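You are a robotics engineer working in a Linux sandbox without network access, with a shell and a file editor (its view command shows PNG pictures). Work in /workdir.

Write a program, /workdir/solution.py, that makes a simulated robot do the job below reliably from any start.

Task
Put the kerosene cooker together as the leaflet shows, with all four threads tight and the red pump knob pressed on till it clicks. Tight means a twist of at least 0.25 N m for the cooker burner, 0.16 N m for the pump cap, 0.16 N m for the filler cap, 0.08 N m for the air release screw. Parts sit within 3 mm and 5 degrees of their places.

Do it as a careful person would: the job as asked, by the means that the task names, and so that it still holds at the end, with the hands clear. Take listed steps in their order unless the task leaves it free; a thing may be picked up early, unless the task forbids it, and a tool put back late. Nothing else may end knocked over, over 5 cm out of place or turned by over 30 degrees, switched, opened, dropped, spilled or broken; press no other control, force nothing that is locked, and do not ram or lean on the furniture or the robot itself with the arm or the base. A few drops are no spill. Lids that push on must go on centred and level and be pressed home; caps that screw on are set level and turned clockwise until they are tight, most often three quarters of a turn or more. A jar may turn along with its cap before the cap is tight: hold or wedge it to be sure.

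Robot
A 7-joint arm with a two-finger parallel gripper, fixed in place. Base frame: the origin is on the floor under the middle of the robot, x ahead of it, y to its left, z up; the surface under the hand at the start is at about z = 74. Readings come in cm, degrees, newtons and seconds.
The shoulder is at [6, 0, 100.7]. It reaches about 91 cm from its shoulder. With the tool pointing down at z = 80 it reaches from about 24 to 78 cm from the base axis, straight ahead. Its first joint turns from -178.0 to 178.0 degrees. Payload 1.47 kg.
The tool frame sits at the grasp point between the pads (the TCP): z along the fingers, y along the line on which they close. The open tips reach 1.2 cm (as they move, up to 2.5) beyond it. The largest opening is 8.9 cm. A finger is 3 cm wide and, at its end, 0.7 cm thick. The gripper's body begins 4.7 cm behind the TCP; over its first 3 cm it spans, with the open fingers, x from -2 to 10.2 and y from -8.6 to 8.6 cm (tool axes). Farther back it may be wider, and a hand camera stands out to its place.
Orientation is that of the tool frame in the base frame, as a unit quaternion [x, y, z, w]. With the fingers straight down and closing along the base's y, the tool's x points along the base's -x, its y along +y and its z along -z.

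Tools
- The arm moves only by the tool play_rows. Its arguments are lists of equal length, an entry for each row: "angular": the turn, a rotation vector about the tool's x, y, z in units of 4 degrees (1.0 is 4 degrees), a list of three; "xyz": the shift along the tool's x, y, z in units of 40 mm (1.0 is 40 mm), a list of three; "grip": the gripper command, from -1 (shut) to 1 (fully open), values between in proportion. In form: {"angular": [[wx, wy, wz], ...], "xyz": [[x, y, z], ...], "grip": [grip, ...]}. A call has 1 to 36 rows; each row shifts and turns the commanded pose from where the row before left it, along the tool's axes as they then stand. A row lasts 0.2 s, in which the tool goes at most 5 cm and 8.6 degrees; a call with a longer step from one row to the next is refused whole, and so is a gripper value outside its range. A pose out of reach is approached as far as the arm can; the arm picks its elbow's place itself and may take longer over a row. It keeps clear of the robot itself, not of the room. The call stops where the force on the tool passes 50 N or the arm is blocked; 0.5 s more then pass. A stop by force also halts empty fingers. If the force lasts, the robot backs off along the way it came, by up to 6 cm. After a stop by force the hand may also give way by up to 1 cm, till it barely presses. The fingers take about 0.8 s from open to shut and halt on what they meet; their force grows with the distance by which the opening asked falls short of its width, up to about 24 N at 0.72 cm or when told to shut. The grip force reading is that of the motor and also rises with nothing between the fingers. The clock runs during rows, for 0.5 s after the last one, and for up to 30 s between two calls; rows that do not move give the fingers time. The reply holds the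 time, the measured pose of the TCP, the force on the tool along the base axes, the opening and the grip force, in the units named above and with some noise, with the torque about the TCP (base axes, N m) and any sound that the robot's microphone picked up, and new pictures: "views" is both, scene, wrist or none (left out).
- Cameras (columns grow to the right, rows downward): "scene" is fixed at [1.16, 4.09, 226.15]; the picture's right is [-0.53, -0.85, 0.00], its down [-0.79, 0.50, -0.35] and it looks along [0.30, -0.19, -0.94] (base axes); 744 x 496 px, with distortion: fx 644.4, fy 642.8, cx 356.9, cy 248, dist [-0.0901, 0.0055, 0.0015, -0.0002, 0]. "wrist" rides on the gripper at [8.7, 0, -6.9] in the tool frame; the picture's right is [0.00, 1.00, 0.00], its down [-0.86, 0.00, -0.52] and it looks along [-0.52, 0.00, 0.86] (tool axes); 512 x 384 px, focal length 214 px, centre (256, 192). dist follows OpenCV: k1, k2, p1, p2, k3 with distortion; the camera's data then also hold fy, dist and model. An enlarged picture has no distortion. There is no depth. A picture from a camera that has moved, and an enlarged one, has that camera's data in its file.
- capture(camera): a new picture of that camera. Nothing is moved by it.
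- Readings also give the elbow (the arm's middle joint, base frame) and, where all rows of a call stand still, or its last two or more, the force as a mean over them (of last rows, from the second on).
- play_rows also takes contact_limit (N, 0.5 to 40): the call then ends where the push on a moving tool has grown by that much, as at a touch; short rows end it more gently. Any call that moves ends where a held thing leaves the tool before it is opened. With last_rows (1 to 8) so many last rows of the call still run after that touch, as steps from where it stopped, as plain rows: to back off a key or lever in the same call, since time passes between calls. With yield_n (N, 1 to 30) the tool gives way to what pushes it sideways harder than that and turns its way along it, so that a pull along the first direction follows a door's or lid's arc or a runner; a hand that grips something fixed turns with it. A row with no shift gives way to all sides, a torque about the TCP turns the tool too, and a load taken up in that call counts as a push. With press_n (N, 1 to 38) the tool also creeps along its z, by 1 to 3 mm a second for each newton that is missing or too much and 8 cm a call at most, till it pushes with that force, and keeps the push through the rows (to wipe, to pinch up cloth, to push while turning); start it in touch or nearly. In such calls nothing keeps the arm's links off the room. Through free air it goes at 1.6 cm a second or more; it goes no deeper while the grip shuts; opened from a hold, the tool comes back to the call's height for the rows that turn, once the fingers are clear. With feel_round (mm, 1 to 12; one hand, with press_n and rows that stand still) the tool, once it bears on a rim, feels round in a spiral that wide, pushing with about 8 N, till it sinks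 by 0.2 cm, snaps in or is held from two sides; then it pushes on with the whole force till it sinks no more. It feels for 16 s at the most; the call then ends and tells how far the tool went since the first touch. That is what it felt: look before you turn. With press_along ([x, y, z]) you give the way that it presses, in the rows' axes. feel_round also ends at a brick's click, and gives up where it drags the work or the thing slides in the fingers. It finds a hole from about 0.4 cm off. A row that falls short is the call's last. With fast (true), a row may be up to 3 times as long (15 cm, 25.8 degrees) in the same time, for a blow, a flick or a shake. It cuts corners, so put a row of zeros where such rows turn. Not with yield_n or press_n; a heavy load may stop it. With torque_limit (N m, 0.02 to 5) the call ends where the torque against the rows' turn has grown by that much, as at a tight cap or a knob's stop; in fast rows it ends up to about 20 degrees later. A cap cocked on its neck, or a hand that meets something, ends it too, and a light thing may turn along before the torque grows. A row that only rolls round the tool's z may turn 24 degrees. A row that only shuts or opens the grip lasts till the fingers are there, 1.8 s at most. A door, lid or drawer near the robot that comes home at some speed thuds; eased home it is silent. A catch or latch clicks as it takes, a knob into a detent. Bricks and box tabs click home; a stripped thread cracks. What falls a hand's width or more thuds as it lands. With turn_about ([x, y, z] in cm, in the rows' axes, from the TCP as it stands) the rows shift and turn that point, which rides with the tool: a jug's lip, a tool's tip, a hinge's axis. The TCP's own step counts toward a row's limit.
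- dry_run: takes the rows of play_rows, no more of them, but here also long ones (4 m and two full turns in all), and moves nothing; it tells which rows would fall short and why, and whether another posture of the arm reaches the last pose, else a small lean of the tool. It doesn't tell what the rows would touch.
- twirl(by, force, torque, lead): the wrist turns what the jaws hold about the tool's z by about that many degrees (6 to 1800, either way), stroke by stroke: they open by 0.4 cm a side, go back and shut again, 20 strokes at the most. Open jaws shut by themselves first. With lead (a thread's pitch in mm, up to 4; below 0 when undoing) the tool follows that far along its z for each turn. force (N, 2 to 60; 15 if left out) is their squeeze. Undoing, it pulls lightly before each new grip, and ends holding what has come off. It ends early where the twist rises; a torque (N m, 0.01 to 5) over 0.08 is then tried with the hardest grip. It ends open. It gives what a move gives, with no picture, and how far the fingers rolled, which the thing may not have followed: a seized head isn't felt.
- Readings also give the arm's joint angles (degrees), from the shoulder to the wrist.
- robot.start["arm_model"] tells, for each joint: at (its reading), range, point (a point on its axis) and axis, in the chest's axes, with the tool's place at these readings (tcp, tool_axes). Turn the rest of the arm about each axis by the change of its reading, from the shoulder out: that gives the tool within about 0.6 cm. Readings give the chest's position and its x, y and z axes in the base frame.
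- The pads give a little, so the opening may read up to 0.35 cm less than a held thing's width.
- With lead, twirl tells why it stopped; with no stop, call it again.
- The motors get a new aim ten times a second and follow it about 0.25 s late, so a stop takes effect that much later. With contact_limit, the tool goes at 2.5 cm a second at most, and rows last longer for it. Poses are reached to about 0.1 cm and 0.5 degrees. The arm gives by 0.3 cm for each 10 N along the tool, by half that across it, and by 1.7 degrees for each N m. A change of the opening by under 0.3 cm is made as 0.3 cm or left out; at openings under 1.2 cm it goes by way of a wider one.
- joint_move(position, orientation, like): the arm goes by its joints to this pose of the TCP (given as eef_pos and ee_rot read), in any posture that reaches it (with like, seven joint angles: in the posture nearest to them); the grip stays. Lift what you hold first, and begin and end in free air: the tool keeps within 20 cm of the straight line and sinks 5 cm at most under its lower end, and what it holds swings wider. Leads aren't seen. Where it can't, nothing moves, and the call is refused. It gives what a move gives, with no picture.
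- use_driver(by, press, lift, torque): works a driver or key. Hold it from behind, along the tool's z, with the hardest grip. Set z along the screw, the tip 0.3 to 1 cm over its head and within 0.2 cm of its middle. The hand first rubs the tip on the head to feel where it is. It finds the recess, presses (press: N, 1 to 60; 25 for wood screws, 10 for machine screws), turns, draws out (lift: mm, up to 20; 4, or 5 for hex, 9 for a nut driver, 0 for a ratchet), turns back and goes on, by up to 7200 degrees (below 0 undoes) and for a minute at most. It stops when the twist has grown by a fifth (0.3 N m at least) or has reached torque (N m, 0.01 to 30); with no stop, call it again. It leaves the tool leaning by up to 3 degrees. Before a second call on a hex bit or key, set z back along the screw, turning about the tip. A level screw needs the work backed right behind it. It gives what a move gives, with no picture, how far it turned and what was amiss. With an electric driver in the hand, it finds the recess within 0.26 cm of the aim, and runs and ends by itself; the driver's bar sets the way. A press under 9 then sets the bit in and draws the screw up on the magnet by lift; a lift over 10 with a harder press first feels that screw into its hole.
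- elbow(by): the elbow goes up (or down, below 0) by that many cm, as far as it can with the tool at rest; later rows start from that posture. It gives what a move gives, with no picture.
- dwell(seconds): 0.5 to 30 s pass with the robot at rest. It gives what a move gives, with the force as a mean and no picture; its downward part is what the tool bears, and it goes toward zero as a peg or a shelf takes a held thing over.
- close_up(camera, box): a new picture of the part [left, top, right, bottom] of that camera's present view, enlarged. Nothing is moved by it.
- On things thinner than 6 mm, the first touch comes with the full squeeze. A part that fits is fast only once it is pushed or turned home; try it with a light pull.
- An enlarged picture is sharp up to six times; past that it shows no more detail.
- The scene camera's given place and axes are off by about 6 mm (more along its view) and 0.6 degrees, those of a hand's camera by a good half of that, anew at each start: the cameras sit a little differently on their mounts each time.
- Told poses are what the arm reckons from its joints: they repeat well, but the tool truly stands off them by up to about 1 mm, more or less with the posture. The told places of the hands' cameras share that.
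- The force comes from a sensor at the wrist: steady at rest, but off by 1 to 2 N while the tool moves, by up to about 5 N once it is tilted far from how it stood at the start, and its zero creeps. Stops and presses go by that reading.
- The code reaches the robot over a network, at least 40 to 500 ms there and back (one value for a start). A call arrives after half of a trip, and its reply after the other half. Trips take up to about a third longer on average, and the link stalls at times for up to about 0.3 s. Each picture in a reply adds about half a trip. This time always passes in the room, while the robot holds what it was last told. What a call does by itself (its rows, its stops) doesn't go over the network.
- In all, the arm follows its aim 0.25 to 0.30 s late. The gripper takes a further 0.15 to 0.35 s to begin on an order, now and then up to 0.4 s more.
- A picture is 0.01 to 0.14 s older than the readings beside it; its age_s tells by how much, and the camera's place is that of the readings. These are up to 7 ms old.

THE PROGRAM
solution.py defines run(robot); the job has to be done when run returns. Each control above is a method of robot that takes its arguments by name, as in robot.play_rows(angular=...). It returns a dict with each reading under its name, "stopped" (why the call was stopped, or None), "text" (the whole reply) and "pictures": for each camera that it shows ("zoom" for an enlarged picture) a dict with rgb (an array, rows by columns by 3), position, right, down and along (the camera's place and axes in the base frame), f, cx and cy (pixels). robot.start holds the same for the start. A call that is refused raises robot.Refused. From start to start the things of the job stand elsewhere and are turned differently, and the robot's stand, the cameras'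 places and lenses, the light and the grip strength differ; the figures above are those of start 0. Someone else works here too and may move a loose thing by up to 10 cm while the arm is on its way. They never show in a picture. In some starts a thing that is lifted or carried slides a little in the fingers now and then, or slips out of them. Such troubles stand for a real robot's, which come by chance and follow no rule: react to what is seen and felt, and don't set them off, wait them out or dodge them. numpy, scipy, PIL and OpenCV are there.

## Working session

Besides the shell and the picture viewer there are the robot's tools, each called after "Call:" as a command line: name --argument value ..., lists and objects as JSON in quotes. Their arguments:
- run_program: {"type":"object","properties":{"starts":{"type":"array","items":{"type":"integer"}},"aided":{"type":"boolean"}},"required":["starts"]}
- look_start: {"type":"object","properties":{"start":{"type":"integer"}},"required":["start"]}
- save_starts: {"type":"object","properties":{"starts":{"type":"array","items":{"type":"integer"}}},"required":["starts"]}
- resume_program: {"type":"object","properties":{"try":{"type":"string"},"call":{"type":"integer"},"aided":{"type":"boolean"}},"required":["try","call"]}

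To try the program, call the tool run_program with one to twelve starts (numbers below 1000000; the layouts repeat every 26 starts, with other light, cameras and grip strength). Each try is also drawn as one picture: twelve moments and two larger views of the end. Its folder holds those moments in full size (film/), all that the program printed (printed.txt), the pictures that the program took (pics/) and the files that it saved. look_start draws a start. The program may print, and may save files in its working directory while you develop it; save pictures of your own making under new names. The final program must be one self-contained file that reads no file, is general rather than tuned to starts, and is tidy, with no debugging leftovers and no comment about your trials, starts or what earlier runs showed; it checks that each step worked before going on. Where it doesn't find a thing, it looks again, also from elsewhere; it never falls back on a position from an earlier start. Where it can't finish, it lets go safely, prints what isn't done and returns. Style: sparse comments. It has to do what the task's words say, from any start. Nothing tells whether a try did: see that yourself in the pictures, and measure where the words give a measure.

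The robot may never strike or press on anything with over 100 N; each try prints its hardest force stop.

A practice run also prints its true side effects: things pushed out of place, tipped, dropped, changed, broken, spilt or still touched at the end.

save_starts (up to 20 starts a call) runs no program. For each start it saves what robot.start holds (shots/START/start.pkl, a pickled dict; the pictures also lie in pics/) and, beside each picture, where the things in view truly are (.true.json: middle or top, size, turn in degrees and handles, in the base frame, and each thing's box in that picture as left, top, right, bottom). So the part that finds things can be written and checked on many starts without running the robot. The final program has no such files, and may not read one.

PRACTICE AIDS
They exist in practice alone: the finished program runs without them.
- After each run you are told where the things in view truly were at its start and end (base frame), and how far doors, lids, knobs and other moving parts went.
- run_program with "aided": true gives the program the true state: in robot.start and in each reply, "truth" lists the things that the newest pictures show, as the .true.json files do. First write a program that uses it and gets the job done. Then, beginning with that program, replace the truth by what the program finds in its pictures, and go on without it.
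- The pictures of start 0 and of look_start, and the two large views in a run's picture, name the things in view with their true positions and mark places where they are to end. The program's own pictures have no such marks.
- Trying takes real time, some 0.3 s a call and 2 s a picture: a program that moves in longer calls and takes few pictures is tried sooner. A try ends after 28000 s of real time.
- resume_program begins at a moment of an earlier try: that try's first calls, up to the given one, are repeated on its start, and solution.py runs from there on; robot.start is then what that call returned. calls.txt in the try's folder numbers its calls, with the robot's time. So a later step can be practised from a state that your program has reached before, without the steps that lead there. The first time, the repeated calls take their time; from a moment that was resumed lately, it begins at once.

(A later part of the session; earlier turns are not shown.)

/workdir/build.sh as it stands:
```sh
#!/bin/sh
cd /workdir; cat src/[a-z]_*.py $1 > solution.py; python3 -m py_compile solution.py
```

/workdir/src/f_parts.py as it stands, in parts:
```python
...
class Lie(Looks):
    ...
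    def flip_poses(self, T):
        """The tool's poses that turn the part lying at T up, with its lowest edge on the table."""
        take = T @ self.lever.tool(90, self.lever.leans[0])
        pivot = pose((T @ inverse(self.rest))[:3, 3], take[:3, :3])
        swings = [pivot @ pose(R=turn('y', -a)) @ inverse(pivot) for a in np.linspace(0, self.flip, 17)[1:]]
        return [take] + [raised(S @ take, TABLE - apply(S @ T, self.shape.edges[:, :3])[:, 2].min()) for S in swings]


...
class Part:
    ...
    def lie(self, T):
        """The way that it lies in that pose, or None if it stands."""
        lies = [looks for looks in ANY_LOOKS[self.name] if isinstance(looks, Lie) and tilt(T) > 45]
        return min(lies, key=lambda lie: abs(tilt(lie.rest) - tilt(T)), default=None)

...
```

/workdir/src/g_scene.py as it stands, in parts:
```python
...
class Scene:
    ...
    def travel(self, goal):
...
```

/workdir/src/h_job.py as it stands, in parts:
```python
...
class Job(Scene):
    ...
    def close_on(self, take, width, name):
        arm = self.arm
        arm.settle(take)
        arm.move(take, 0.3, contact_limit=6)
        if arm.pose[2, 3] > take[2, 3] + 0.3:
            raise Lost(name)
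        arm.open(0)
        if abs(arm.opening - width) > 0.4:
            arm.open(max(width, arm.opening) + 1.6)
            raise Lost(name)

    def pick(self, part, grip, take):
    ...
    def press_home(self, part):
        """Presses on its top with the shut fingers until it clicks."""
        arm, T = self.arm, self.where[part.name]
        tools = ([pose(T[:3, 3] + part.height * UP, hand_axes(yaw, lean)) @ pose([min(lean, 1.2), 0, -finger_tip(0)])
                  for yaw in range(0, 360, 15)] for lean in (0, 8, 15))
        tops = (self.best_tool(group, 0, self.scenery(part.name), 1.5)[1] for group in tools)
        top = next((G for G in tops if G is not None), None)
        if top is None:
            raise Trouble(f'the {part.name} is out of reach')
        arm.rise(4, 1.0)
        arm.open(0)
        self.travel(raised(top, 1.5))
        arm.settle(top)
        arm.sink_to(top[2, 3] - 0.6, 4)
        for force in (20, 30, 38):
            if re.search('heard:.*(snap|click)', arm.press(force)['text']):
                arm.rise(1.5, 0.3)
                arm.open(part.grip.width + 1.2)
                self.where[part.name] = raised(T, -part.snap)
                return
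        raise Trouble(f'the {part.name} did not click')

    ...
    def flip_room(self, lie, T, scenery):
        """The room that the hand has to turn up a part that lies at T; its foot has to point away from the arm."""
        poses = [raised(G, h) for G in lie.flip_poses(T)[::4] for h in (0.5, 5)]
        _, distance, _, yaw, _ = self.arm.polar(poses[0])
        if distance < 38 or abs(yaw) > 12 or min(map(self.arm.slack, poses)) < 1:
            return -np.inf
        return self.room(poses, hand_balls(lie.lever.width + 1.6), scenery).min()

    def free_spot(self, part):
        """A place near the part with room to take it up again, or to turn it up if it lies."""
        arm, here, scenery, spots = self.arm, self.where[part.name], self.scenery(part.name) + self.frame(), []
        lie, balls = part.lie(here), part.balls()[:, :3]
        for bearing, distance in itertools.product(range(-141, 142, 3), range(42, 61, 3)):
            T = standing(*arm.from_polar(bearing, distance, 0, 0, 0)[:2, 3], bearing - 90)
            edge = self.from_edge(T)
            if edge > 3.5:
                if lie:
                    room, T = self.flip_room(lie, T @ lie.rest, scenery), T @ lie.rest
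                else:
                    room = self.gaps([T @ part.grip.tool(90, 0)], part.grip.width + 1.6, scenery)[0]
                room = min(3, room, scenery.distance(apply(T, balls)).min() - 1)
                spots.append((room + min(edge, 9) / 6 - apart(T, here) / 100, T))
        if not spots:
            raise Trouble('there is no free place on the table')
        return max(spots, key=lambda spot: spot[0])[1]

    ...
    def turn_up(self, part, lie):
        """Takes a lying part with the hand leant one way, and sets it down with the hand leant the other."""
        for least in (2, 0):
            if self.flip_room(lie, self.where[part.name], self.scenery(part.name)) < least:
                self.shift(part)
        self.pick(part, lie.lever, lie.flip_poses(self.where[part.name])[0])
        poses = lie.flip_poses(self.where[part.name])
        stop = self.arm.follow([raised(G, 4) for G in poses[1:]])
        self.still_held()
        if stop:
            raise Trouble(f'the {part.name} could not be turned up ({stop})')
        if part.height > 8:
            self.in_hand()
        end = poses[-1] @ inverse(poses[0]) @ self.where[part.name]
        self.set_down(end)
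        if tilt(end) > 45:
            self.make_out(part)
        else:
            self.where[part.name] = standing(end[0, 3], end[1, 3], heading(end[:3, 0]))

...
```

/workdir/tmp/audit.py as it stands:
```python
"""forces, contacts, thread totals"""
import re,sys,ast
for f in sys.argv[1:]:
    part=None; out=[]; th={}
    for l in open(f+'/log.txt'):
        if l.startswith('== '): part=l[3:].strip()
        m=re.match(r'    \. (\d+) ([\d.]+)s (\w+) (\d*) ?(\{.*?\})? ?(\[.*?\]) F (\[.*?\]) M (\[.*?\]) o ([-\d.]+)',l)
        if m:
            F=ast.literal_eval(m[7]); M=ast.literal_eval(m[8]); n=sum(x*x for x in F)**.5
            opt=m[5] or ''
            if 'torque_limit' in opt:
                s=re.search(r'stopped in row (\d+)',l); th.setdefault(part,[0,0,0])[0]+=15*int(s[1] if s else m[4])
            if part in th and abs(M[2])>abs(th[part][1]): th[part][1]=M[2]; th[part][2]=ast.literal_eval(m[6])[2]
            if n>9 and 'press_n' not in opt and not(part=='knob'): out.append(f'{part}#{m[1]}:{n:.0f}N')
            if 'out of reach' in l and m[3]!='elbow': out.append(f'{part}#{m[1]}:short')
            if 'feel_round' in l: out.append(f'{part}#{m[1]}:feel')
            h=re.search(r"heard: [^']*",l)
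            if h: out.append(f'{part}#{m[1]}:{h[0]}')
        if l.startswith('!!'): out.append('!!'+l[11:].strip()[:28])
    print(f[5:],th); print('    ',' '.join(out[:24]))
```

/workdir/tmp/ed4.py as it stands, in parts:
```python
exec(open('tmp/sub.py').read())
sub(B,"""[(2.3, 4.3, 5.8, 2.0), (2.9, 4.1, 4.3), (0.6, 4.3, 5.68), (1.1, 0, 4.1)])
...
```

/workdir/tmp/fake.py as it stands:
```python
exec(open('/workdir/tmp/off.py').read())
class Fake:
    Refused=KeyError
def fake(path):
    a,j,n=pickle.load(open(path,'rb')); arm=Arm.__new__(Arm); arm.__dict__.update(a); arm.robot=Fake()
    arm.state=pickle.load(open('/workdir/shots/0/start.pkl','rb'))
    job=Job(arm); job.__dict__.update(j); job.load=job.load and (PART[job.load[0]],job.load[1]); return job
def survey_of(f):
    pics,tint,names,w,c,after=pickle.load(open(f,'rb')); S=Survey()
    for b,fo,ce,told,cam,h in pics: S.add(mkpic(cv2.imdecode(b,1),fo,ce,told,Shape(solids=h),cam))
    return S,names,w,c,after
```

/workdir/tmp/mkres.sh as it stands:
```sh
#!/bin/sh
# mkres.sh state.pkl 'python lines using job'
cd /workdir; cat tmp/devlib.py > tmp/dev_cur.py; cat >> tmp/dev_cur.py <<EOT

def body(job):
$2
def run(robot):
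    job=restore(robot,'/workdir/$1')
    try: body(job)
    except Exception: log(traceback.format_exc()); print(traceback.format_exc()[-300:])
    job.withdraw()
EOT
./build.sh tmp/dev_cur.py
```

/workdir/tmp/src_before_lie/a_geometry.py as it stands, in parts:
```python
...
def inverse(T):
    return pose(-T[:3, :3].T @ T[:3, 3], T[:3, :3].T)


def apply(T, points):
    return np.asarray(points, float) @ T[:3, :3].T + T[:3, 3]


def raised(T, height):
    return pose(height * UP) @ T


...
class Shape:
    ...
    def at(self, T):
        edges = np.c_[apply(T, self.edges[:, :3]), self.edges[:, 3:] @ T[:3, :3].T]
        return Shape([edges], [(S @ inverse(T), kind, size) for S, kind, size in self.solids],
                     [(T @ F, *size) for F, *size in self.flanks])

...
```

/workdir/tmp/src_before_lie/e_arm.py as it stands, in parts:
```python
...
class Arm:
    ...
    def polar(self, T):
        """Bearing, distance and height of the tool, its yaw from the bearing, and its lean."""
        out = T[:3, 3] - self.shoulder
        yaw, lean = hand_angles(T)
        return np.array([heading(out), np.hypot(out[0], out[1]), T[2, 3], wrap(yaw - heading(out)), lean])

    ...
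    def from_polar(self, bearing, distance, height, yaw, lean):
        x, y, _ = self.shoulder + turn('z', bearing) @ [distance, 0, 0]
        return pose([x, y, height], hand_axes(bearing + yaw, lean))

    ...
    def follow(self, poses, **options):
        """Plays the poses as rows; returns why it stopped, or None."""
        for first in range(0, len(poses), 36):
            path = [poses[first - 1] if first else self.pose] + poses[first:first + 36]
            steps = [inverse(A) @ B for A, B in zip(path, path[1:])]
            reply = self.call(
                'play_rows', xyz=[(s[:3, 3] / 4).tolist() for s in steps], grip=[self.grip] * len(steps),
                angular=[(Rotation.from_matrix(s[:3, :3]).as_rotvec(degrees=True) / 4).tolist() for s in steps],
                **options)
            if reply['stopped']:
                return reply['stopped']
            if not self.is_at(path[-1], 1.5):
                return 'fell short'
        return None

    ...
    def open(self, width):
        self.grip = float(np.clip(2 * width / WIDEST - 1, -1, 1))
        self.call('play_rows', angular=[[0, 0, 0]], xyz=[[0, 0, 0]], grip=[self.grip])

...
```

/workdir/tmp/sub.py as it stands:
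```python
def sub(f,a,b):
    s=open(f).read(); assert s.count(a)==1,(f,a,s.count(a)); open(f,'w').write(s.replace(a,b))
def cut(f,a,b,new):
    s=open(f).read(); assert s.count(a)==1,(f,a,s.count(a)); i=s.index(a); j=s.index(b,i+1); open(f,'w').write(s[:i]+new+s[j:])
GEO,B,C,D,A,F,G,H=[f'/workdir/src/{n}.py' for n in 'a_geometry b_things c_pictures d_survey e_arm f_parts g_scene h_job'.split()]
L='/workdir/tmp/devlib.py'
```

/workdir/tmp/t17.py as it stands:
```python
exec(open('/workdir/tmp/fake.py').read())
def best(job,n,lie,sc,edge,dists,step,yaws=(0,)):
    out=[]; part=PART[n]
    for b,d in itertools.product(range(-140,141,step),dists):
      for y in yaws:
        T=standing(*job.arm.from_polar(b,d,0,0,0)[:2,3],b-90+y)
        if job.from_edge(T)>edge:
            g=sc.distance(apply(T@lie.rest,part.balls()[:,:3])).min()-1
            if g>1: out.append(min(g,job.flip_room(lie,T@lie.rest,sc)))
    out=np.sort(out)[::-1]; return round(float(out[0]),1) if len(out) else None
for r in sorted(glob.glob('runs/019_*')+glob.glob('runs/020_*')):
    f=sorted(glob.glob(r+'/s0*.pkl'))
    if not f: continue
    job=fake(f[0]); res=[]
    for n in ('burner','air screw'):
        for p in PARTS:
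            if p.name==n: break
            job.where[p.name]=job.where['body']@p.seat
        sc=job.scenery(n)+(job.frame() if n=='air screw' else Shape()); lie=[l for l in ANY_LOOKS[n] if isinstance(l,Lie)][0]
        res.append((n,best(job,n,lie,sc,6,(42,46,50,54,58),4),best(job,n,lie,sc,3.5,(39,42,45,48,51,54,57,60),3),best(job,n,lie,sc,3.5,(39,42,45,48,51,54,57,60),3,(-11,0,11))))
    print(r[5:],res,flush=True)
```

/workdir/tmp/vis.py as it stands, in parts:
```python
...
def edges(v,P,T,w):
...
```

```bash
cd /workdir && for r in runs/019* runs/020* runs/026*; do grep -h -A400 "== air screw" $r/log.txt 2>/dev/null | grep -m3 "elbow\|free_spot" | sed 's/F \[.*\] o//' | cut -c1-150 | tr '\n' '|'; echo; done | grep . | cut -c1-330; sed -i 's/res.append((n,best.*$/res.append((n,best(job,n,lie,sc,3.5,(45,48,51,54,57,60),3),best(job,n,lie,sc,3.5,(48,51,54,57,60,63),3),best(job,n,lie,sc,3.5,(48,51,54,57,60,63),3,(-9,0,9))))/' tmp/t17.py; python3 tmp/t17.py
```

```text
    . 373 617.2s elbow  {'by': 20} [47.16, -18.31, 82.04]  3.0 21.7 ['q', -38, 6, 2, 149, -62, -6, 52] ['out of reach, approached as far as the arm ca|    . 543 935.1s elbow  {'by': 20} [50.02, -46.92, 84.17]  4.81 0.0 ['q', -29, 62, -23, 46, -3, 89, 123] ['out of reach, approached as far as the arm |
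    . 412 862.6s elbow  {'by': 20} [50.78, 19.29, 94.44]  3.0 27.8 ['q', 58, 6, -36, 115, 4, 60, -2] ['out of reach, approached as far as the arm can:|    . 484 1023.0s elbow  {'by': 20} [70.42, -1.16, 83.66]  4.81 0.1 ['q', 17, 45, -26, 78, 20, 62, -12] ['out of reach, approached as far as the arm c|
    . 356 584.2s elbow  {'by': 20} [33.91, 35.73, 81.86]  2.99 27.9 ['q', 25, 12, 27, 132, -8, 38, 6] ['out of reach, approached as far as the arm can|    . 463 773.7s elbow  {'by': 20} [40.1, -55.81, 83.71]  4.79 0.1 ['q', -55, 44, -5, 75, 4, 61, -1] ['out of reach, approached as far as the arm can:|    . 585 993.3s elbow  {'by
    . 345 613.0s elbow  {'by': 20} [49.44, 16.63, 83.54]  4.6 0.1 ['q', 48, 11, -27, 128, 8, 42, 8] ['out of reach, approached as far as the arm can: |    . 357 629.7s elbow  {'by': 20} [55.19, -3.45, 81.61]  3.0 27.8 ['q', 2, 17, -6, 122, 2, 41, -1] ['out of reach, approached as far as the arm can: |    . 455 822.3s elbow  {'by
    . 351 606.3s elbow  {'by': 20} [28.94, -44.79, 83.64]  4.61 0.0 ['q', -33, 19, -31, 119, 14, 46, -28] ['out of reach, approached as far as the arm|    . 397 688.8s elbow  {'by': 20} [43.53, -19.79, 94.51]  2.99 27.9 ['q', 4, -9, -31, 129, -5, 58, 9] ['out of reach, approached as far as the arm ca|    . 467 828.0s elbow  {'by
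    . 424 725.0s elbow  {'by': 20} [52.3, 16.88, 81.63]  3.01 28.1 ['q', 47, 19, -28, 122, 12, 42, -8] ['out of reach, approached as far as the arm ca|    . 433 738.6s elbow  {'by': 20} [51.26, 16.46, 83.61]  4.61 0.1 ['q', -3, 28, 24, 158, 5, -61, -12] ['out of reach, approached as far as the arm ca|
-- free_spot air screw [41.0, 25.4] 0.7cpu|    . 466 1026.3s elbow  {'by': 20} [39.49, 24.34, 81.6]  3.0 27.7 ['q', -7, 6, 42, 139, -7, 37, 5] ['out of reach, approached as far as the arm can: |    . 585 1270.0s elbow  {'by': 20} [31.11, -39.97, 83.68]  4.8 0.2 ['q', -29, 13, -29, 126, 8, 43, -4] ['out of reach, approached as fa
-- free_spot air screw [57.1, -3.6] 0.6cpu|
-- free_spot air screw [14.2, 46.5] 0.5cpu|    . 531 1094.6s elbow  {'by': 20} [13.92, 44.59, 81.62]  3.0 25.7 ['q', 50, 12, 30, 131, -10, 38, 8] ['out of reach, approached as far as the arm ca|-- free_spot air screw [14.2, 46.5] 0.5cpu|
-- free_spot air screw [11.4, 50.9] 0.5cpu|    . 422 1002.4s elbow  {'by': 20} [11.21, 50.0, 84.63]  4.6 0.0 ['q', 59, 17, 26, 119, -10, 47, 6] ['out of reach, approached as far as the arm can:|
-- free_spot air screw [18.4, 49.7] 0.4cpu|-- free_spot air screw [18.4, 49.7] 0.3cpu|    . 438 978.1s elbow  {'by': 20} [18.1, 48.8, 84.68]  4.6 0.0 ['q', 46, 18, 32, 119, -12, 47, 8] ['out of reach, approached as far as the arm can: r|
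-- free_spot air screw [32.6, 34.1] 0.9cpu|    . 690 1537.9s elbow  {'by': 20} [33.18, -36.31, 83.77]  4.13 0.1 ['q', -27, 9, -26, 130, 5, 42, 3] ['out of reach, approached as far as the arm ca|
019_start104 [('burner', 9.5, 10.0, 11.1), ('air screw', 8.5, 8.5, 8.9)]
019_start105 [('burner', 4.3, 4.0, 5.9), ('air screw', 6.7, 6.7, 6.8)]
019_start106 [('burner', 6.2, 6.7, 7.1), ('air screw', 26.2, 26.2, 26.2)]
019_start107 [('burner', 4.5, 5.2, 5.7), ('air screw', 4.1, 4.1, 4.1)]
019_start108 [('burner', 8.0, 8.0, 8.8), ('air screw', 14.5, 14.5, 14.5)]
019_start109 [('burner', 11.4, 11.4, 12.1), ('air screw', 7.5, 7.5, 8.4)]
019_start110 [('burner', 16.2, 16.2, 16.2), ('air screw', 17.0, 17.0, 17.0)]
019_start111 [('burner', 3.2, 3.6, 4.1), ('air screw', 1.3, 0.4, 1.6)]
020_start112 [('burner', 8.7, 8.7, 9.2), ('air screw', 20.4, 20.4, 20.4)]
020_start113 [('burner', 9.1, 9.1, 9.7), ('air screw', 8.2, 8.2, 10.5)]
020_start115 [('burner', 10.8, 10.8, 10.8), ('air screw', 5.1, 5.1, 6.9)]
020_start120 [('burner', 5.0, 5.9, 6.2), ('air screw', 8.3, 8.3, 9.1)]
020_start122 [('burner', 12.8, 12.8, 13.2), ('air screw', 5.3, 5.3, 7.3)]
020_start123 [('burner', 8.7, 8.7, 9.2), ('air screw', 11.8, 11.8, 12.6)]
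```

```bash
cd /workdir && cat > tmp/e1.py <<'EOF'
exec(open('tmp/sub.py').read())
sub(H,"range(42, 61, 3)","range(45, 64, 3)")
sub(H,"if distance < 38 or abs(yaw) > 12","if distance < 40 or abs(yaw) > 12")
sub(H,'''        self.pick(part, lie.lever, lie.flip_poses(self.where[part.name])[0])
''','''        take = lie.flip_poses(self.where[part.name])[0]
        self.travel(self.arm.from_polar(*self.arm.polar(raised(take, 9))[:4], 0))
        self.pick(part, lie.lever, take)
''')
EOF
python3 tmp/e1.py; tmp/mkres.sh runs/021_start8/s0241.pkl "    job.where['plunger']=standing(52,26); job.where['leg 1']=standing(49,14); job.where['leg 4']=standing(45,15)
    job.where['burner']=standing(61,36.5); job.make_out(PART['burner'])
    for part in PARTS: job.do(part)"
```

```text
(no output)
```

Call:
resume_program --try "021_start8" --call 241

```text
start 8: the program ran to its end; ended at 846 s after 112 calls; force stops 0; side effects: none; picture: runs/029_start8/film.png
truly, at the start (base frame, cm): kerosene cooker body middle [49.2, -5.4, 80.1], turned -88.0 degrees; spirit cup middle [30.8, 1.8, 74.7], turned -61.0 degrees; inner burner cap middle [30.5, 8.7, 75.2], turned 21.0 degrees; outer burner cap middle [32.1, 27.2, 75.6], turned -93.0 degrees; wind ring middle [35.2, 18.2, 75.3], turned 23.0 degrees; cooker leg middle [61.5, 31.3, 81.6], turned -86.0 degrees; cooker leg middle [61.9, 26.0, 81.6], turned -86.0 degrees; cooker leg middle [62.3, 20.7, 81.6], turned -86.0 degrees; cooker leg middle [62.7, 15.4, 81.6], turned -86.0 degrees; pan support middle [53.3, -46.4, 75.0], turned 168.0 degrees; pump plunger middle [35.7, -27.5, 79.5], turned -113.0 degrees; cooker burner middle [39.7, 39.2, 76.9], turned 145.0 degrees; pump cap middle [29.8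, -15.7, 74.7], turned -118.0 degrees; pump knob middle [35.0, -53.9, 75.0], turned -22.0 degrees; filler cap middle [31.0, -40.0, 74.8], turned 4.0 degrees; air release screw middle [46.6, -32.5, 74.7], turned 151.0 degrees
truly, at the end (base frame, cm): kerosene cooker body middle [49.2, -5.4, 80.1], turned -88.0 degrees; spirit cup middle [49.1, 1.4, 79.9], turned -59.0 degrees; inner burner cap middle [39.2, 42.5, 75.2], turned 75.0 degrees; outer burner cap middle [32.7, -47.0, 75.6], turned 163.0 degrees; wind ring middle [35.2, 18.2, 75.3], turned 23.0 degrees; cooker leg middle [46.0, 13.5, 81.0], turned -103.0 degrees; cooker leg middle [61.9, 26.0, 81.6], turned -86.0 degrees; cooker leg middle [62.3, 20.6, 81.6], turned -86.0 degrees; cooker leg middle [50.4, 12.0, 81.0], turned -61.0 degrees; pan support middle [53.3, -46.4, 75.0], turned 168.0 degrees; pump plunger middle [52.5, 24.4, 74.8], turned 65.0 degrees; cooker burner middle [28.5, 39.1, 76.9], turned -23.0 degrees; pump cap middle [59.1, -31.4, 74.7], turned -122.0 degrees; pump knob middle [49.2, 24.9, 75.0], turned 66.0 degrees; filler cap middle [43.7, 31.3, 74.8], turned 114.0 degrees; air release screw middle [46.6, -32.5, 74.7], turned 151.0 degrees
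burner: something is in the way (stopped in row 21: the force on the tool changed by as much as was asked; the commanded pose now lies on the row's line, as far along as the tool got)
burner: something is in the way (stopped in row 20: the force on the tool changed by as much as was asked; the commanded pose now lies on the row's line, as far along as the tool got)
burner: something is in the way (stopped in row 20: the force on the tool changed by as much as was asked; the commanded pose now lies on the row's line, as far along as the tool got)
burner: something is in the way (stopped in row 20: the force on the tool changed by as much as was asked; the commanded pose now lies on the row's line, as far along as the tool got)
burner: something is in the way (stopped in row 20: the force on the tool changed by as much as was asked; the commanded pose now lies on the row's line, as far along as the tool got)
burner: something is in the way (stopped in row 20: the force on the tool changed by as much as was asked; the commanded pose now lies on the row's line, as far along as the tool got)
^^^^^
  File "solution.py", line 737, in edge_to
    raise Trouble(f'something is in the way ({stop})')
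<run_path>.Trouble: something is in the way (stopped in row 20: the force on the tool changed by as much as was asked; the commanded pose now lies on the row's line, as far along as the tool got)
```

```bash
cd /workdir && python3 tmp/audit.py runs/029_start8; tmp/M runs/029_start8 | grep  "^==\|^!!\|tilt\|note\|free_spot\|Trouble\|Lost" | head -100
```

```text
029_start8 {}
     !!something is in the way (sto !!something is in the way (sto !!something is in the way (sto !!something is in the way (sto !!something is in the way (sto
  fit 2 burner@ score 0.15 n 530 x [0.26, -0.26, -124.19] at [60.9, 33.46, 75.17] tilt 68
  fit 3 burner@ score 0.16 n 416 x [0.82, 0.27, -32.93] at [64.38, 36.0, 78.25] tilt 111
  fit 4 burner@ score 0.66 n 356 x [-0.14, 0.08] at [60.99, 36.67, 79.8] tilt 180
== spirit cup
== burner
-- free_spot burner [28.5, 39.0] 0.6cpu
  fit 12 burner@ score 0.71 n 182 x [-0.01, 0.05] at [60.98, 36.72, 79.8] tilt 180
  fit 13 burner@ score 0.68 n 176 x [-0.03, -0.02] at [60.95, 36.7, 79.8] tilt 180
  fit 14 burner@ score 0.7 n 147 x [0.01] at [28.53, 39.04, 84.86] tilt 180
  fit 15 burner@ score 0.68 n 147 x [0.01, -0.01, 0.28] at [28.53, 39.04, 84.85] tilt 180
  fit 16 burner@ score 0.65 n 149 x [-0.08, 0.01, -0.08, -0.61] at [28.58, 38.97, 84.79] tilt 179
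  fit 17 burner@ score 0.67 n 189 x [-0.06, 0.02] at [28.44, 39.0, 79.8] tilt 180
!! TROUBLE something is in the way (stopped in row 21: the force on the tool changed by as much as was asked; the commanded pose now lies on the row's line, as far along 
  fit 18 burner@ score 0.68 n 189 x [0.05, -0.02] at [28.49, 38.97, 79.8] tilt 180
!! TROUBLE something is in the way (stopped in row 20: the force on the tool changed by as much as was asked; the commanded pose now lies on the row's line, as far along 
  fit 19 burner@ score 0.69 n 189 x [0.01, 0.05] at [28.49, 39.03, 79.8] tilt 180
!! TROUBLE something is in the way (stopped in row 20: the force on the tool changed by as much as was asked; the commanded pose now lies on the row's line, as far along 
  fit 20 burner@ score 0.68 n 190 x [0.01, 0.07] at [28.51, 39.09, 79.8] tilt 180
!! TROUBLE something is in the way (stopped in row 20: the force on the tool changed by as much as was asked; the commanded pose now lies on the row's line, as far along 
  fit 21 burner@ score 0.69 n 189 x [0.02, 0.02] at [28.53, 39.11, 79.8] tilt 180
!! TROUBLE something is in the way (stopped in row 20: the force on the tool changed by as much as was asked; the commanded pose now lies on the row's line, as far along 
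  fit 22 burner@ score 0.68 n 189 x [0.01, -0.01] at [28.54, 39.1, 79.8] tilt 180
<run_path>.Trouble: something is in the way (stopped in row 20: the force on the tool changed by as much as was asked; the commanded pose now lies on the row's line, as f
<run_path>.Trouble: something is in the way (stopped in row 20: the force on the tool changed by as much as was asked; the commanded pose now lies on the row's line, as f
== END None
```

```bash
cd /workdir && cat > tmp/e1.py <<'EOF'
exec(open('tmp/sub.py').read())
sub(H,'''        arm = self.arm
        tool = inverse(self.where[part.name]) @ take
        clear = apply(self.where[part.name], part.shape.edges[:, :3])[:, 2].max() - (take @ [0, 0, 2.5, 1])[2]
''','''        arm, T = self.arm, self.where[part.name]
        tool = inverse(T) @ take
        clear = (part.lie(T) or part).shape.at(T).edges[:, 2].max() - apply(take, [0, 0, 2.5])[2]
''')
sub(A,'''            if reply['stopped']:
                return reply['stopped']
''','''            if reply['stopped']:
                return 'touched something'
''')
EOF
grep -n "stopped" src/*.py; grep -h -o "stopped in row [0-9]*: [^']*" runs/0[12]*/log.txt | sed 's/row [0-9]*//' | cut -c1-110 | sort | uniq -c | sort -rn | head
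```

```text
src/e_arm.py:109:        """Plays the poses as rows; returns why it stopped, or None."""
src/e_arm.py:117:            if reply['stopped']:
src/e_arm.py:118:                return reply['stopped']
src/e_arm.py:162:                         grip=[self.grip] * n, **options)['stopped']
src/g_scene.py:128:                raise Trouble(f'stopped on the way ({stop})')
src/h_job.py:223:            stopped = arm.roll(angle, step, thread.pitch * angle / 360, torque_limit=enough)
src/h_job.py:226:            if stopped:
    241 stopped in : the force on the tool chang
     73 stopped in : the force on the tool change
     53 stopped in : the torque grew by the amount asked; the commanded pose is now the measured one
     11 stopped in : the held thing left the tool; the commanded pose is now the measured one
      9 stopped in : the force on the tool changed by as much as was asked; the commanded pose now lies on the row
      5 stopped in : the held thing left the tool; the commanded pose is now the measured one)
      5 stopped in : it sank and bears again, or is held from two sides; the commanded pose is now the measured one
      1 stopped in : the force on the tool passed its limit at 50 N (the readings are from after the stop); the comman
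```

```bash
cd /workdir && sed -i '/^sub(A,/,$d' tmp/e1.py && cat >> tmp/e1.py <<'EOF'
sub(A,"                return reply['stopped']\n","                return reply['stopped'].split(';')[0]\n")
EOF
python3 tmp/e1.py; grep -l "passed its limit at 50" runs/*/log.txt; tmp/mkres.sh runs/021_start8/s0241.pkl "    job.where['plunger']=standing(52,26); job.where['leg 1']=standing(49,14); job.where['leg 4']=standing(45,15)
    job.where['burner']=standing(61,36.5); job.make_out(PART['burner'])
    for part in PARTS: job.do(part)"
```

```text
runs/019_start111/log.txt
```

Call:
resume_program --try "021_start8" --call 241

```text
start 8: the program ran to its end; ended at 1669 s after 502 calls; force stops 0; side effects: none; picture: runs/030_start8/film.png
truly, at the start (base frame, cm): kerosene cooker body middle [49.2, -5.4, 80.1], turned -88.0 degrees; spirit cup middle [30.8, 1.8, 74.7], turned -61.0 degrees; inner burner cap middle [30.5, 8.7, 75.2], turned 21.0 degrees; outer burner cap middle [32.1, 27.2, 75.6], turned -93.0 degrees; wind ring middle [35.2, 18.2, 75.3], turned 23.0 degrees; cooker leg middle [61.5, 31.3, 81.6], turned -86.0 degrees; cooker leg middle [61.9, 26.0, 81.6], turned -86.0 degrees; cooker leg middle [62.3, 20.7, 81.6], turned -86.0 degrees; cooker leg middle [62.7, 15.4, 81.6], turned -86.0 degrees; pan support middle [53.3, -46.4, 75.0], turned 168.0 degrees; pump plunger middle [35.7, -27.5, 79.5], turned -113.0 degrees; cooker burner middle [39.7, 39.2, 76.9], turned 145.0 degrees; pump cap middle [29.8, -15.7, 74.7], turned -118.0 degrees; pump knob middle [35.0, -53.9, 75.0], turned -22.0 degrees; filler cap middle [31.0, -40.0, 74.8], turned 4.0 degrees; air release screw middle [46.6, -32.5, 74.7], turned 151.0 degrees
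truly, at the end (base frame, cm): kerosene cooker body middle [47.6, 1.6, 80.3], turned -91.0 degrees; spirit cup middle [47.7, 8.3, 80.2], turned -62.0 degrees; outer burner cap middle [47.6, 8.3, 86.0], turned -143.0 degrees; wind ring middle [47.7, 8.4, 85.4], turned -10.0 degrees; cooker leg middle [30.7, 27.3, 74.6], turned -41.0 degrees; cooker leg middle [61.9, 26.0, 81.6], turned -86.0 degrees; cooker leg middle [62.3, 20.6, 81.6], turned -86.0 degrees; cooker leg middle [51.9, 20.4, 74.6], turned 135.0 degrees; pan support middle [53.3, -46.4, 75.0], turned 168.0 degrees; pump plunger middle [51.2, 24.9, 74.8], turned -9.0 degrees; cooker burner middle [47.7, 8.3, 82.7], turned -112.0 degrees; pump cap middle [59.1, -31.4, 74.7], turned -122.0 degrees; pump knob middle [49.2, 24.9, 75.0], turned 66.0 degrees; filler cap middle [43.7, 31.3, 74.8], turned 114.0 degrees; air release screw middle [46.6, -32.5, 74.7], turned 151.0 degrees; wooden leg holder middle [62.1, 23.3, 75.8], turned -86.0 degrees
leg 1: the leg 1 is not where it was
leg 1: the body is not where it was
leg 1: stopped on the way (stopped in row 1: the held thing left the tool)
leg 1: the leg 1 is not where it was
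leg 1: something is in the way (stopped in row 8: the force on the tool changed by as much as was asked)
leg 1: the leg 1 is not where it was
^^^^^^^^^^^^^^^^^^^^^^^^^^^^^^^^
  File "solution.py", line 1253, in pick
    self.close_on(self.check(part, 0.4) @ tool, grip.width, part.name)
                  ~~~~~~~~~~^^^^^^^^^^^
  File "solution.py", line 1231, in check
    raise Lost(part.name)
<run_path>.Lost: the leg 1 is not where it was
```

```bash
cd /workdir && python3 tmp/audit.py runs/030_start8; tmp/M runs/030_start8 | grep  "^==\|^!!\|tilt\|note\|free_spot\|Trouble\|Lost" | head -100
```

```text
030_start8 {'burner': [1740, 0.6, 86.13]}
     !!the leg 1 is not where it wa leg 1#593:feel leg 1#608:feel leg 1#609:17N !!the body is not where it was leg 1#610:heard: thud !!stopped on the way (stopped  !!the leg 1 is not where it wa !!something is in the way (sto leg 1#733:heard: thud
  fit 2 burner@ score 0.16 n 534 x [0.1, -0.38, -122.45] at [60.79, 33.53, 75.17] tilt 68
  fit 3 burner@ score 0.14 n 415 x [0.84, 0.3, -32.36] at [64.42, 36.02, 78.25] tilt 111
  fit 4 burner@ score 0.68 n 356 x [-0.14, 0.09] at [61.0, 36.67, 79.8] tilt 180
== spirit cup
== burner
-- free_spot burner [28.5, 39.0] 0.9cpu
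  fit 12 burner@ score 0.71 n 182 x [-0.03, 0.04] at [60.97, 36.71, 79.8] tilt 180
  fit 13 burner@ score 0.71 n 189 x [0.02, -0.0] at [60.99, 36.71, 79.8] tilt 180
  fit 14 burner@ score 0.7 n 147 x [0.03] at [28.48, 39.04, 84.84] tilt 180
  fit 15 burner@ score 0.68 n 147 x [0.03, -0.02, 0.18] at [28.48, 39.04, 84.82] tilt 180
  fit 16 burner@ score 0.65 n 150 x [-0.07, 0.03, -0.08, -0.62] at [28.53, 38.97, 84.76] tilt 179
  fit 17 burner@ score 0.69 n 189 x [0.06, -0.08] at [28.56, 38.89, 79.8] tilt 180
  fit 18 burner@ score 0.61 n 162 x [-0.01, 0.0] at [28.55, 38.9, 79.8] tilt 180
  fit 20 burner@ score 0.59 n 596 x [-0.06, 0.85, -3.02] at [31.82, 44.38, 75.17] tilt 68
  fit 21 burner@ score 0.14 n 421 x [-0.98, 1.58, -95.73] at [32.12, 41.64, 78.25] tilt 111
  fit 22 burner@ score 0.16 n 375 x [-0.35, 1.59] at [30.47, 42.92, 79.8] tilt 180
  fit 23 burner@ score 0.67 n 300 x [-0.08, -0.04, 0.15] at [31.73, 44.35, 75.17] tilt 68
  fit 24 burner@ score 0.68 n 293 x [-0.01, 0.04, 0.02] at [31.72, 44.39, 75.17] tilt 68
== inner cap
== outer cap
== wind ring
== leg 1
!! TROUBLE the leg 1 is not where it was
-- note 536 missing [] {'holder': [62.1, 23.3, 94, 0]} 18cpu
-- note 556 missing [] {'leg 1': [46.1, 13.5, 0, 0]} 14cpu
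  fit 56 leg 1 score 0.15 n 229 x [-2.6, 1.67, -125.15] at [44.82, 9.73, 74.6] tilt 90
!! TROUBLE the body is not where it was
!! TROUBLE stopped on the way (stopped in row 1: the held thing left the tool)
!! TROUBLE the leg 1 is not where it was
-- note 637 missing [] {'holder': [62.1, 23.3, 95, 0]} 18cpu
-- note 657 missing [] {'leg 1': [34.1, 1.0, -157, 90]} 13cpu
  fit 75 leg 1 score 0.46 n 229 x [-0.07, 0.29, 97.68] at [28.7, 14.08, 74.6] tilt 90
-- free_spot leg 1 [40.8, 38.6] 1.4cpu
  fit 76 leg 1 score 0.5 n 101 x [-0.17, 0.27, -0.29] at [28.56, 14.37, 74.6] tilt 90
  fit 77 leg 1 score 0.45 n 97 x [-0.08, 0.01, 0.33] at [28.45, 14.36, 74.6] tilt 90
  fit 78 leg 1 score 0.36 n 82 x [0.0] at [40.75, 38.68, 79.76] tilt 90
  fit 79 leg 1 score 0.36 n 89 x [0.01, -0.08, 0.25] at [40.75, 38.69, 79.64] tilt 90
  fit 80 leg 1 score 0.35 n 89 x [-0.02, 0.01, -0.12, 0.45] at [40.73, 38.67, 79.58] tilt 90
  fit 81 leg 1 score 0.44 n 112 x [-0.35, -0.1, 1.42] at [40.32, 38.66, 74.6] tilt 90
  fit 82 leg 1 score 0.51 n 84 x [-0.1, -0.27, -1.65] at [40.37, 38.26, 74.6] tilt 90
!! TROUBLE something is in the way (stopped in row 8: the force on the tool changed by as much as was asked)
  fit 86 leg 1 score 0.4 n 76 x [0.04] at [40.73, 38.82, 79.85] tilt 92
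  fit 87 leg 1 score 0.39 n 77 x [0.05, -0.18, 0.59] at [40.72, 38.82, 79.59] tilt 91
  fit 88 leg 1 score 0.31 n 78 x [-0.11, 0.05, -0.4, -1.94] at [40.67, 38.76, 79.71] tilt 94
  fit 89 leg 1 score 0.43 n 114 x [0.04, 0.03, 0.12] at [40.4, 38.3, 74.6] tilt 90
  fit 90 leg 1 score 0.49 n 86 x [0.03, 0.06, 0.14] at [40.41, 38.37, 74.6] tilt 90
<run_path>.Lost: the leg 1 is not where it was
<run_path>.Lost: the leg 1 is not where it was
== END None
```

```bash
cd /workdir && sed -n '/note 556/,/note 637/p' runs/030_start8/log.txt | grep -v dwell | cut -c1-250
```

```text
-- note 556 missing [] {'leg 1': [46.1, 13.5, 0, 0]} 14cpu
    . 557 1265.2s rows 11  [47.8, 6.3, 103.05] F [-0.4, 0.4, 0.2] M [-0.05, -0.08, 0.0] o 2.75 0.0 ['q', 19, -11, -9, 118, -2, 73, 1] 
    . 558 1268.5s rows 2 {'contact_limit': 10} [47.81, 6.44, 97.01] F [-0.2, 0.5, 0.0] M [-0.07, -0.05, -0.01] o 2.75 0.0  
    . 561 1273.0s rows 8  [43.1, 20.28, 96.96] F [-0.4, 0.4, -0.2] M [-0.04, -0.08, -0.02] o 2.75 0.1  
  fit 55 leg 1 score 0.61 n 234 x [-0.0, 0.0] at [46.07, 13.5, 74.0]
  fit 56 leg 1 score 0.15 n 229 x [-2.6, 1.67, -125.15] at [44.82, 9.73, 74.6] tilt 90
-- plan leg 1 [19.0, 42.0, 87.0, -75.0, 0.0] 0.2cpu
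    . 564 1280.8s rows 1  [43.11, 20.25, 96.96] F [-0.37, 0.38, -0.11] M [-0.05, -0.08, -0.01] o 2.75 0.1  
    . 565 1284.1s rows 12  [46.02, 13.46, 96.96] F [-0.3, 0.5, -0.2] M [-0.08, -0.07, -0.02] o 2.75 0.1 ['q', 16, -9, 2, 126, 1, 63, 74] 
    . 566 1286.4s rows 2 {'contact_limit': 10} [46.04, 13.43, 93.72] F [-0.3, 0.3, 0.0] M [-0.03, -0.06, -0.01] o 2.75 0.0  
  fit 57 leg 1 score 0.67 n 116 x [-0.01, 0.01] at [46.06, 13.51, 74.0]
    . 569 1290.7s rows 5 {'contact_limit': 8} [46.05, 13.53, 91.65] F [-0.3, 0.5, 0.1] M [-0.07, -0.06, -0.01] o 2.75 0.0  
  fit 58 leg 1 score 0.7 n 116 x [-0.02, 0.01] at [46.05, 13.52, 74.0]
    . 572 1297.5s rows 17 {'contact_limit': 6} [46.11, 13.52, 86.67] F [-0.5, 0.3, 0.0] M [-0.03, -0.1, 0.0] o 2.75 0.0  
    . 573 1299.0s rows 1  [46.11, 13.52, 86.7] F [-0.54, 0.29, 0.03] M [-0.04, -0.08, -0.01] o 1.21 28.4  
    . 574 1300.9s rows 5  [46.1, 13.57, 91.69] F [-0.5, 0.5, -1.0] M [-0.05, -0.08, -0.01] o 1.16 28.2  
-- viewpoint [13.9, 36.4, 96.4, 2.8, -0.0] 0.2cpu
    . 575 1305.2s rows 15  [41.27, 8.63, 102.43] F [-0.4, 0.3, -0.6] M [-0.04, -0.07, -0.01] o 0.8 27.5 ['q', 25, -22, -10, 129, -4, 73, 1] 
    . 576 1308.5s rows 2 {'contact_limit': 10} [41.37, 8.72, 96.4] F [-0.4, 0.4, -0.6] M [-0.04, -0.08, -0.01] o 0.8 28.0  
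  fit 59 leg 1 score 0.4 n 79 x [0.04] at [41.4, 8.7, 83.68]
  fit 60 leg 1 score 0.41 n 81 x [0.03, -0.39, 0.15] at [41.37, 8.69, 83.29]
  fit 61 leg 1 score 0.31 n 57 x [-0.36, 0.04, 0.35, -1.65] at [41.35, 8.69, 84.04]
  fit 62 socket 1 score 0.46 n 55 x [-0.02, -0.02] at [41.29, 8.65, 74.0]
    . 580 1315.4s rows 7 {'contact_limit': 8} [41.31, 8.76, 92.88] F [0.0, 0.2, -0.5] M [-0.02, -0.01, -0.01] o 0.8 27.5  
    . 582 1317.8s rows 1  [41.28, 8.67, 92.83] F [-0.1, 0.5, -0.6] M [0.01, -0.05, -0.01] o 0.8 27.8  
    . 584 1324.1s rows 36 {'contact_limit': 5} [41.39, 8.71, 90.46] F [-0.3, 0.3, 0.0] M [0.01, -0.07, -0.01] o 0.8 28.6  ['stopped in row 20: the force on the tool chang']
    . 585 1326.0s rows 5  [41.27, 8.68, 93.78] F [-0.3, 0.3, -0.8] M [-0.03, -0.07, -0.01] o 0.8 27.6  
    . 586 1327.3s rows 2  [41.35, 8.72, 96.39] F [-0.3, 0.2, -0.9] M [-0.02, -0.05, -0.02] o 0.8 27.7  
  fit 63 leg 1 score 0.41 n 79 x [0.05] at [41.27, 8.76, 83.66]
  fit 64 leg 1 score 0.46 n 79 x [0.05, -0.07, 0.14] at [41.25, 8.75, 83.59]
  fit 65 leg 1 score 0.31 n 58 x [-0.35, 0.05, 0.36, -1.99] at [41.3, 8.77, 84.02]
  fit 66 socket 1 score 0.46 n 55 x [-0.01, 0.04] at [41.28, 8.69, 74.0]
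    . 590 1334.3s rows 8 {'contact_limit': 8} [41.38, 8.72, 92.55] F [-0.2, 0.2, -0.5] M [0.02, -0.06, -0.01] o 0.8 27.7  
    . 592 1340.2s rows 36 {'contact_limit': 5} [41.42, 8.77, 90.46] F [-0.4, 0.0, 0.2] M [-0.01, -0.07, 0.0] o 0.8 27.9  ['stopped in row 18: the force on the tool chang']
    . 593 1357.7s rows 10 {'press_n': 8, 'feel_round': 3} [41.47, 8.47, 90.46] F [-1.22, 0.34, 7.19] M [0.14, 0.0, 0.0] o 0.8 27.8  ['the tool went since the first touch: [0.04, -0.26, 0.0]']
    . 594 1359.6s rows 5  [41.28, 8.34, 93.02] F [-0.7, 0.7, -0.8] M [0.03, -0.06, -0.01] o 0.8 28.2  
    . 595 1360.9s rows 2  [41.44, 8.73, 96.36] F [-0.3, 0.3, -0.9] M [-0.02, -0.07, -0.01] o 0.8 27.5  
  fit 67 leg 1 score 0.37 n 80 x [0.16] at [41.37, 8.69, 83.63]
  fit 68 leg 1 score 0.43 n 82 x [0.17, -0.76, 0.2] at [41.33, 8.69, 82.87]
  fit 69 leg 1 score 0.3 n 83 x [0.34, 0.16, -0.47, 1.55] at [41.4, 8.71, 83.17]
  fit 70 socket 1 score 0.44 n 55 x [0.03, -0.03] at [41.31, 8.65, 74.0]
    . 599 1367.6s rows 7 {'contact_limit': 8} [41.28, 8.56, 93.26] F [0.0, 0.5, -0.4] M [-0.06, -0.02, -0.02] o 0.8 27.7  
    . 601 1370.2s rows 1  [41.39, 8.53, 93.24] F [-1.0, 0.7, -0.5] M [0.01, -0.01, -0.01] o 0.8 27.9  
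    . 603 1372.8s rows 1  [41.39, 8.53, 93.25] F [-0.8, 0.6, -0.8] M [0.01, -0.02, -0.01] o 0.8 27.3  
    . 605 1375.2s rows 1  [41.49, 8.51, 93.24] F [-0.9, 0.6, -0.7] M [0.05, -0.01, -0.01] o 0.8 28.3  
    . 607 1382.0s rows 36 {'contact_limit': 5} [41.51, 8.6, 90.47] F [-0.5, 0.3, 0.2] M [0.03, -0.07, 0.0] o 0.8 28.0  ['stopped in row 22: the force on the tool chang']
    . 608 1399.4s rows 10 {'press_n': 8, 'feel_round': 3} [41.23, 8.97, 90.44] F [-1.05, -0.36, 7.26] M [-0.19, -0.08, -0.04] o 0.8 27.9  ['the tool went since the first touch: [-0.33, 0.41, -0.01]']
    . 609 1401.5s rows 6  [40.92, 8.54, 92.89] F [4.2, -10.6, -13.1] M [-0.14, -0.15, 0.0] o 0.8 27.9  
!! TROUBLE the body is not where it was
## saved trouble 609
    . 610 1404.0s rows 8  [40.91, 9.06, 101.68] F [-0.3, -0.2, -0.8] M [0.04, -0.05, -0.02] o 0.0 22.7  ['heard: thud']
    . 611 1404.9s rows 5  [40.93, 9.06, 102.4] F [-0.8, 0.2, -0.2] M [-0.02, -0.1, -0.01] o 0.0 22.8  ['stopped in row 1: the held thing left the tool; the commanded pose is now the measured one']
!! TROUBLE stopped on the way (stopped in row 1: the held thing left the tool)
## saved trouble 611
    . 612 1406.1s rows 2  [40.92, 9.03, 104.05] F [-0.3, 0.2, -0.4] M [-0.01, -0.05, -0.01] o 0.0 22.3  
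-- plan leg 1 [15.0, 36.0, 101.0, 3.0, -0.0] 0.2cpu
    . 613 1408.1s rows 1  [40.89, 9.04, 104.0] F [-0.21, 0.33, 0.02] M [-0.03, -0.03, -0.01] o 2.81 0.1  
    . 614 1409.8s rows 4  [40.91, 9.18, 108.03] F [-0.3, 0.1, 0.0] M [0.01, -0.06, -0.01] o 2.81 0.1  
  fit 71 leg 1 score 0.01 n 117 x [-0.57, -0.68] at [40.19, 8.55, 88.22]
!! TROUBLE the leg 1 is not where it was
## saved trouble 616
    . 617 1413.4s rows 1  [40.9, 9.21, 108.11] F [-0.3, 0.1, -0.2] M [0.0, -0.05, -0.01] o 2.81 0.0  
    . 618 1415.0s rows 3  [40.04, 8.28, 102.29] F [-0.4, 0.0, 0.2] M [0.02, -0.06, -0.01] o 2.81 0.0  
    . 619 1417.0s rows 1 {'contact_limit': 10} [40.05, 8.29, 99.32] F [-0.2, 0.2, 0.2] M [-0.01, -0.04, -0.01] o 2.81 0.0  
  fit 72 leg 1 score -0.02 n 94 x [0.61, 0.17] at [41.92, 8.83, 75.2]
    . 622 1422.4s rows 9  [53.6, 10.59, 109.9] F [-0.2, 0.1, -0.2] M [0.01, -0.05, -0.03] o 2.81 0.1 ['q', 18, -13, -5, 116, -1, 59, 1] 
    . 630 1429.8s rows 8  [47.03, 26.2, 110.03] F [0.3, 0.0, -0.4] M [0.05, 0.03, 0.0] o 2.81 0.1  
-- note 637 missing [] {'holder': [62.1, 23.3, 95, 0]} 18cpu
```

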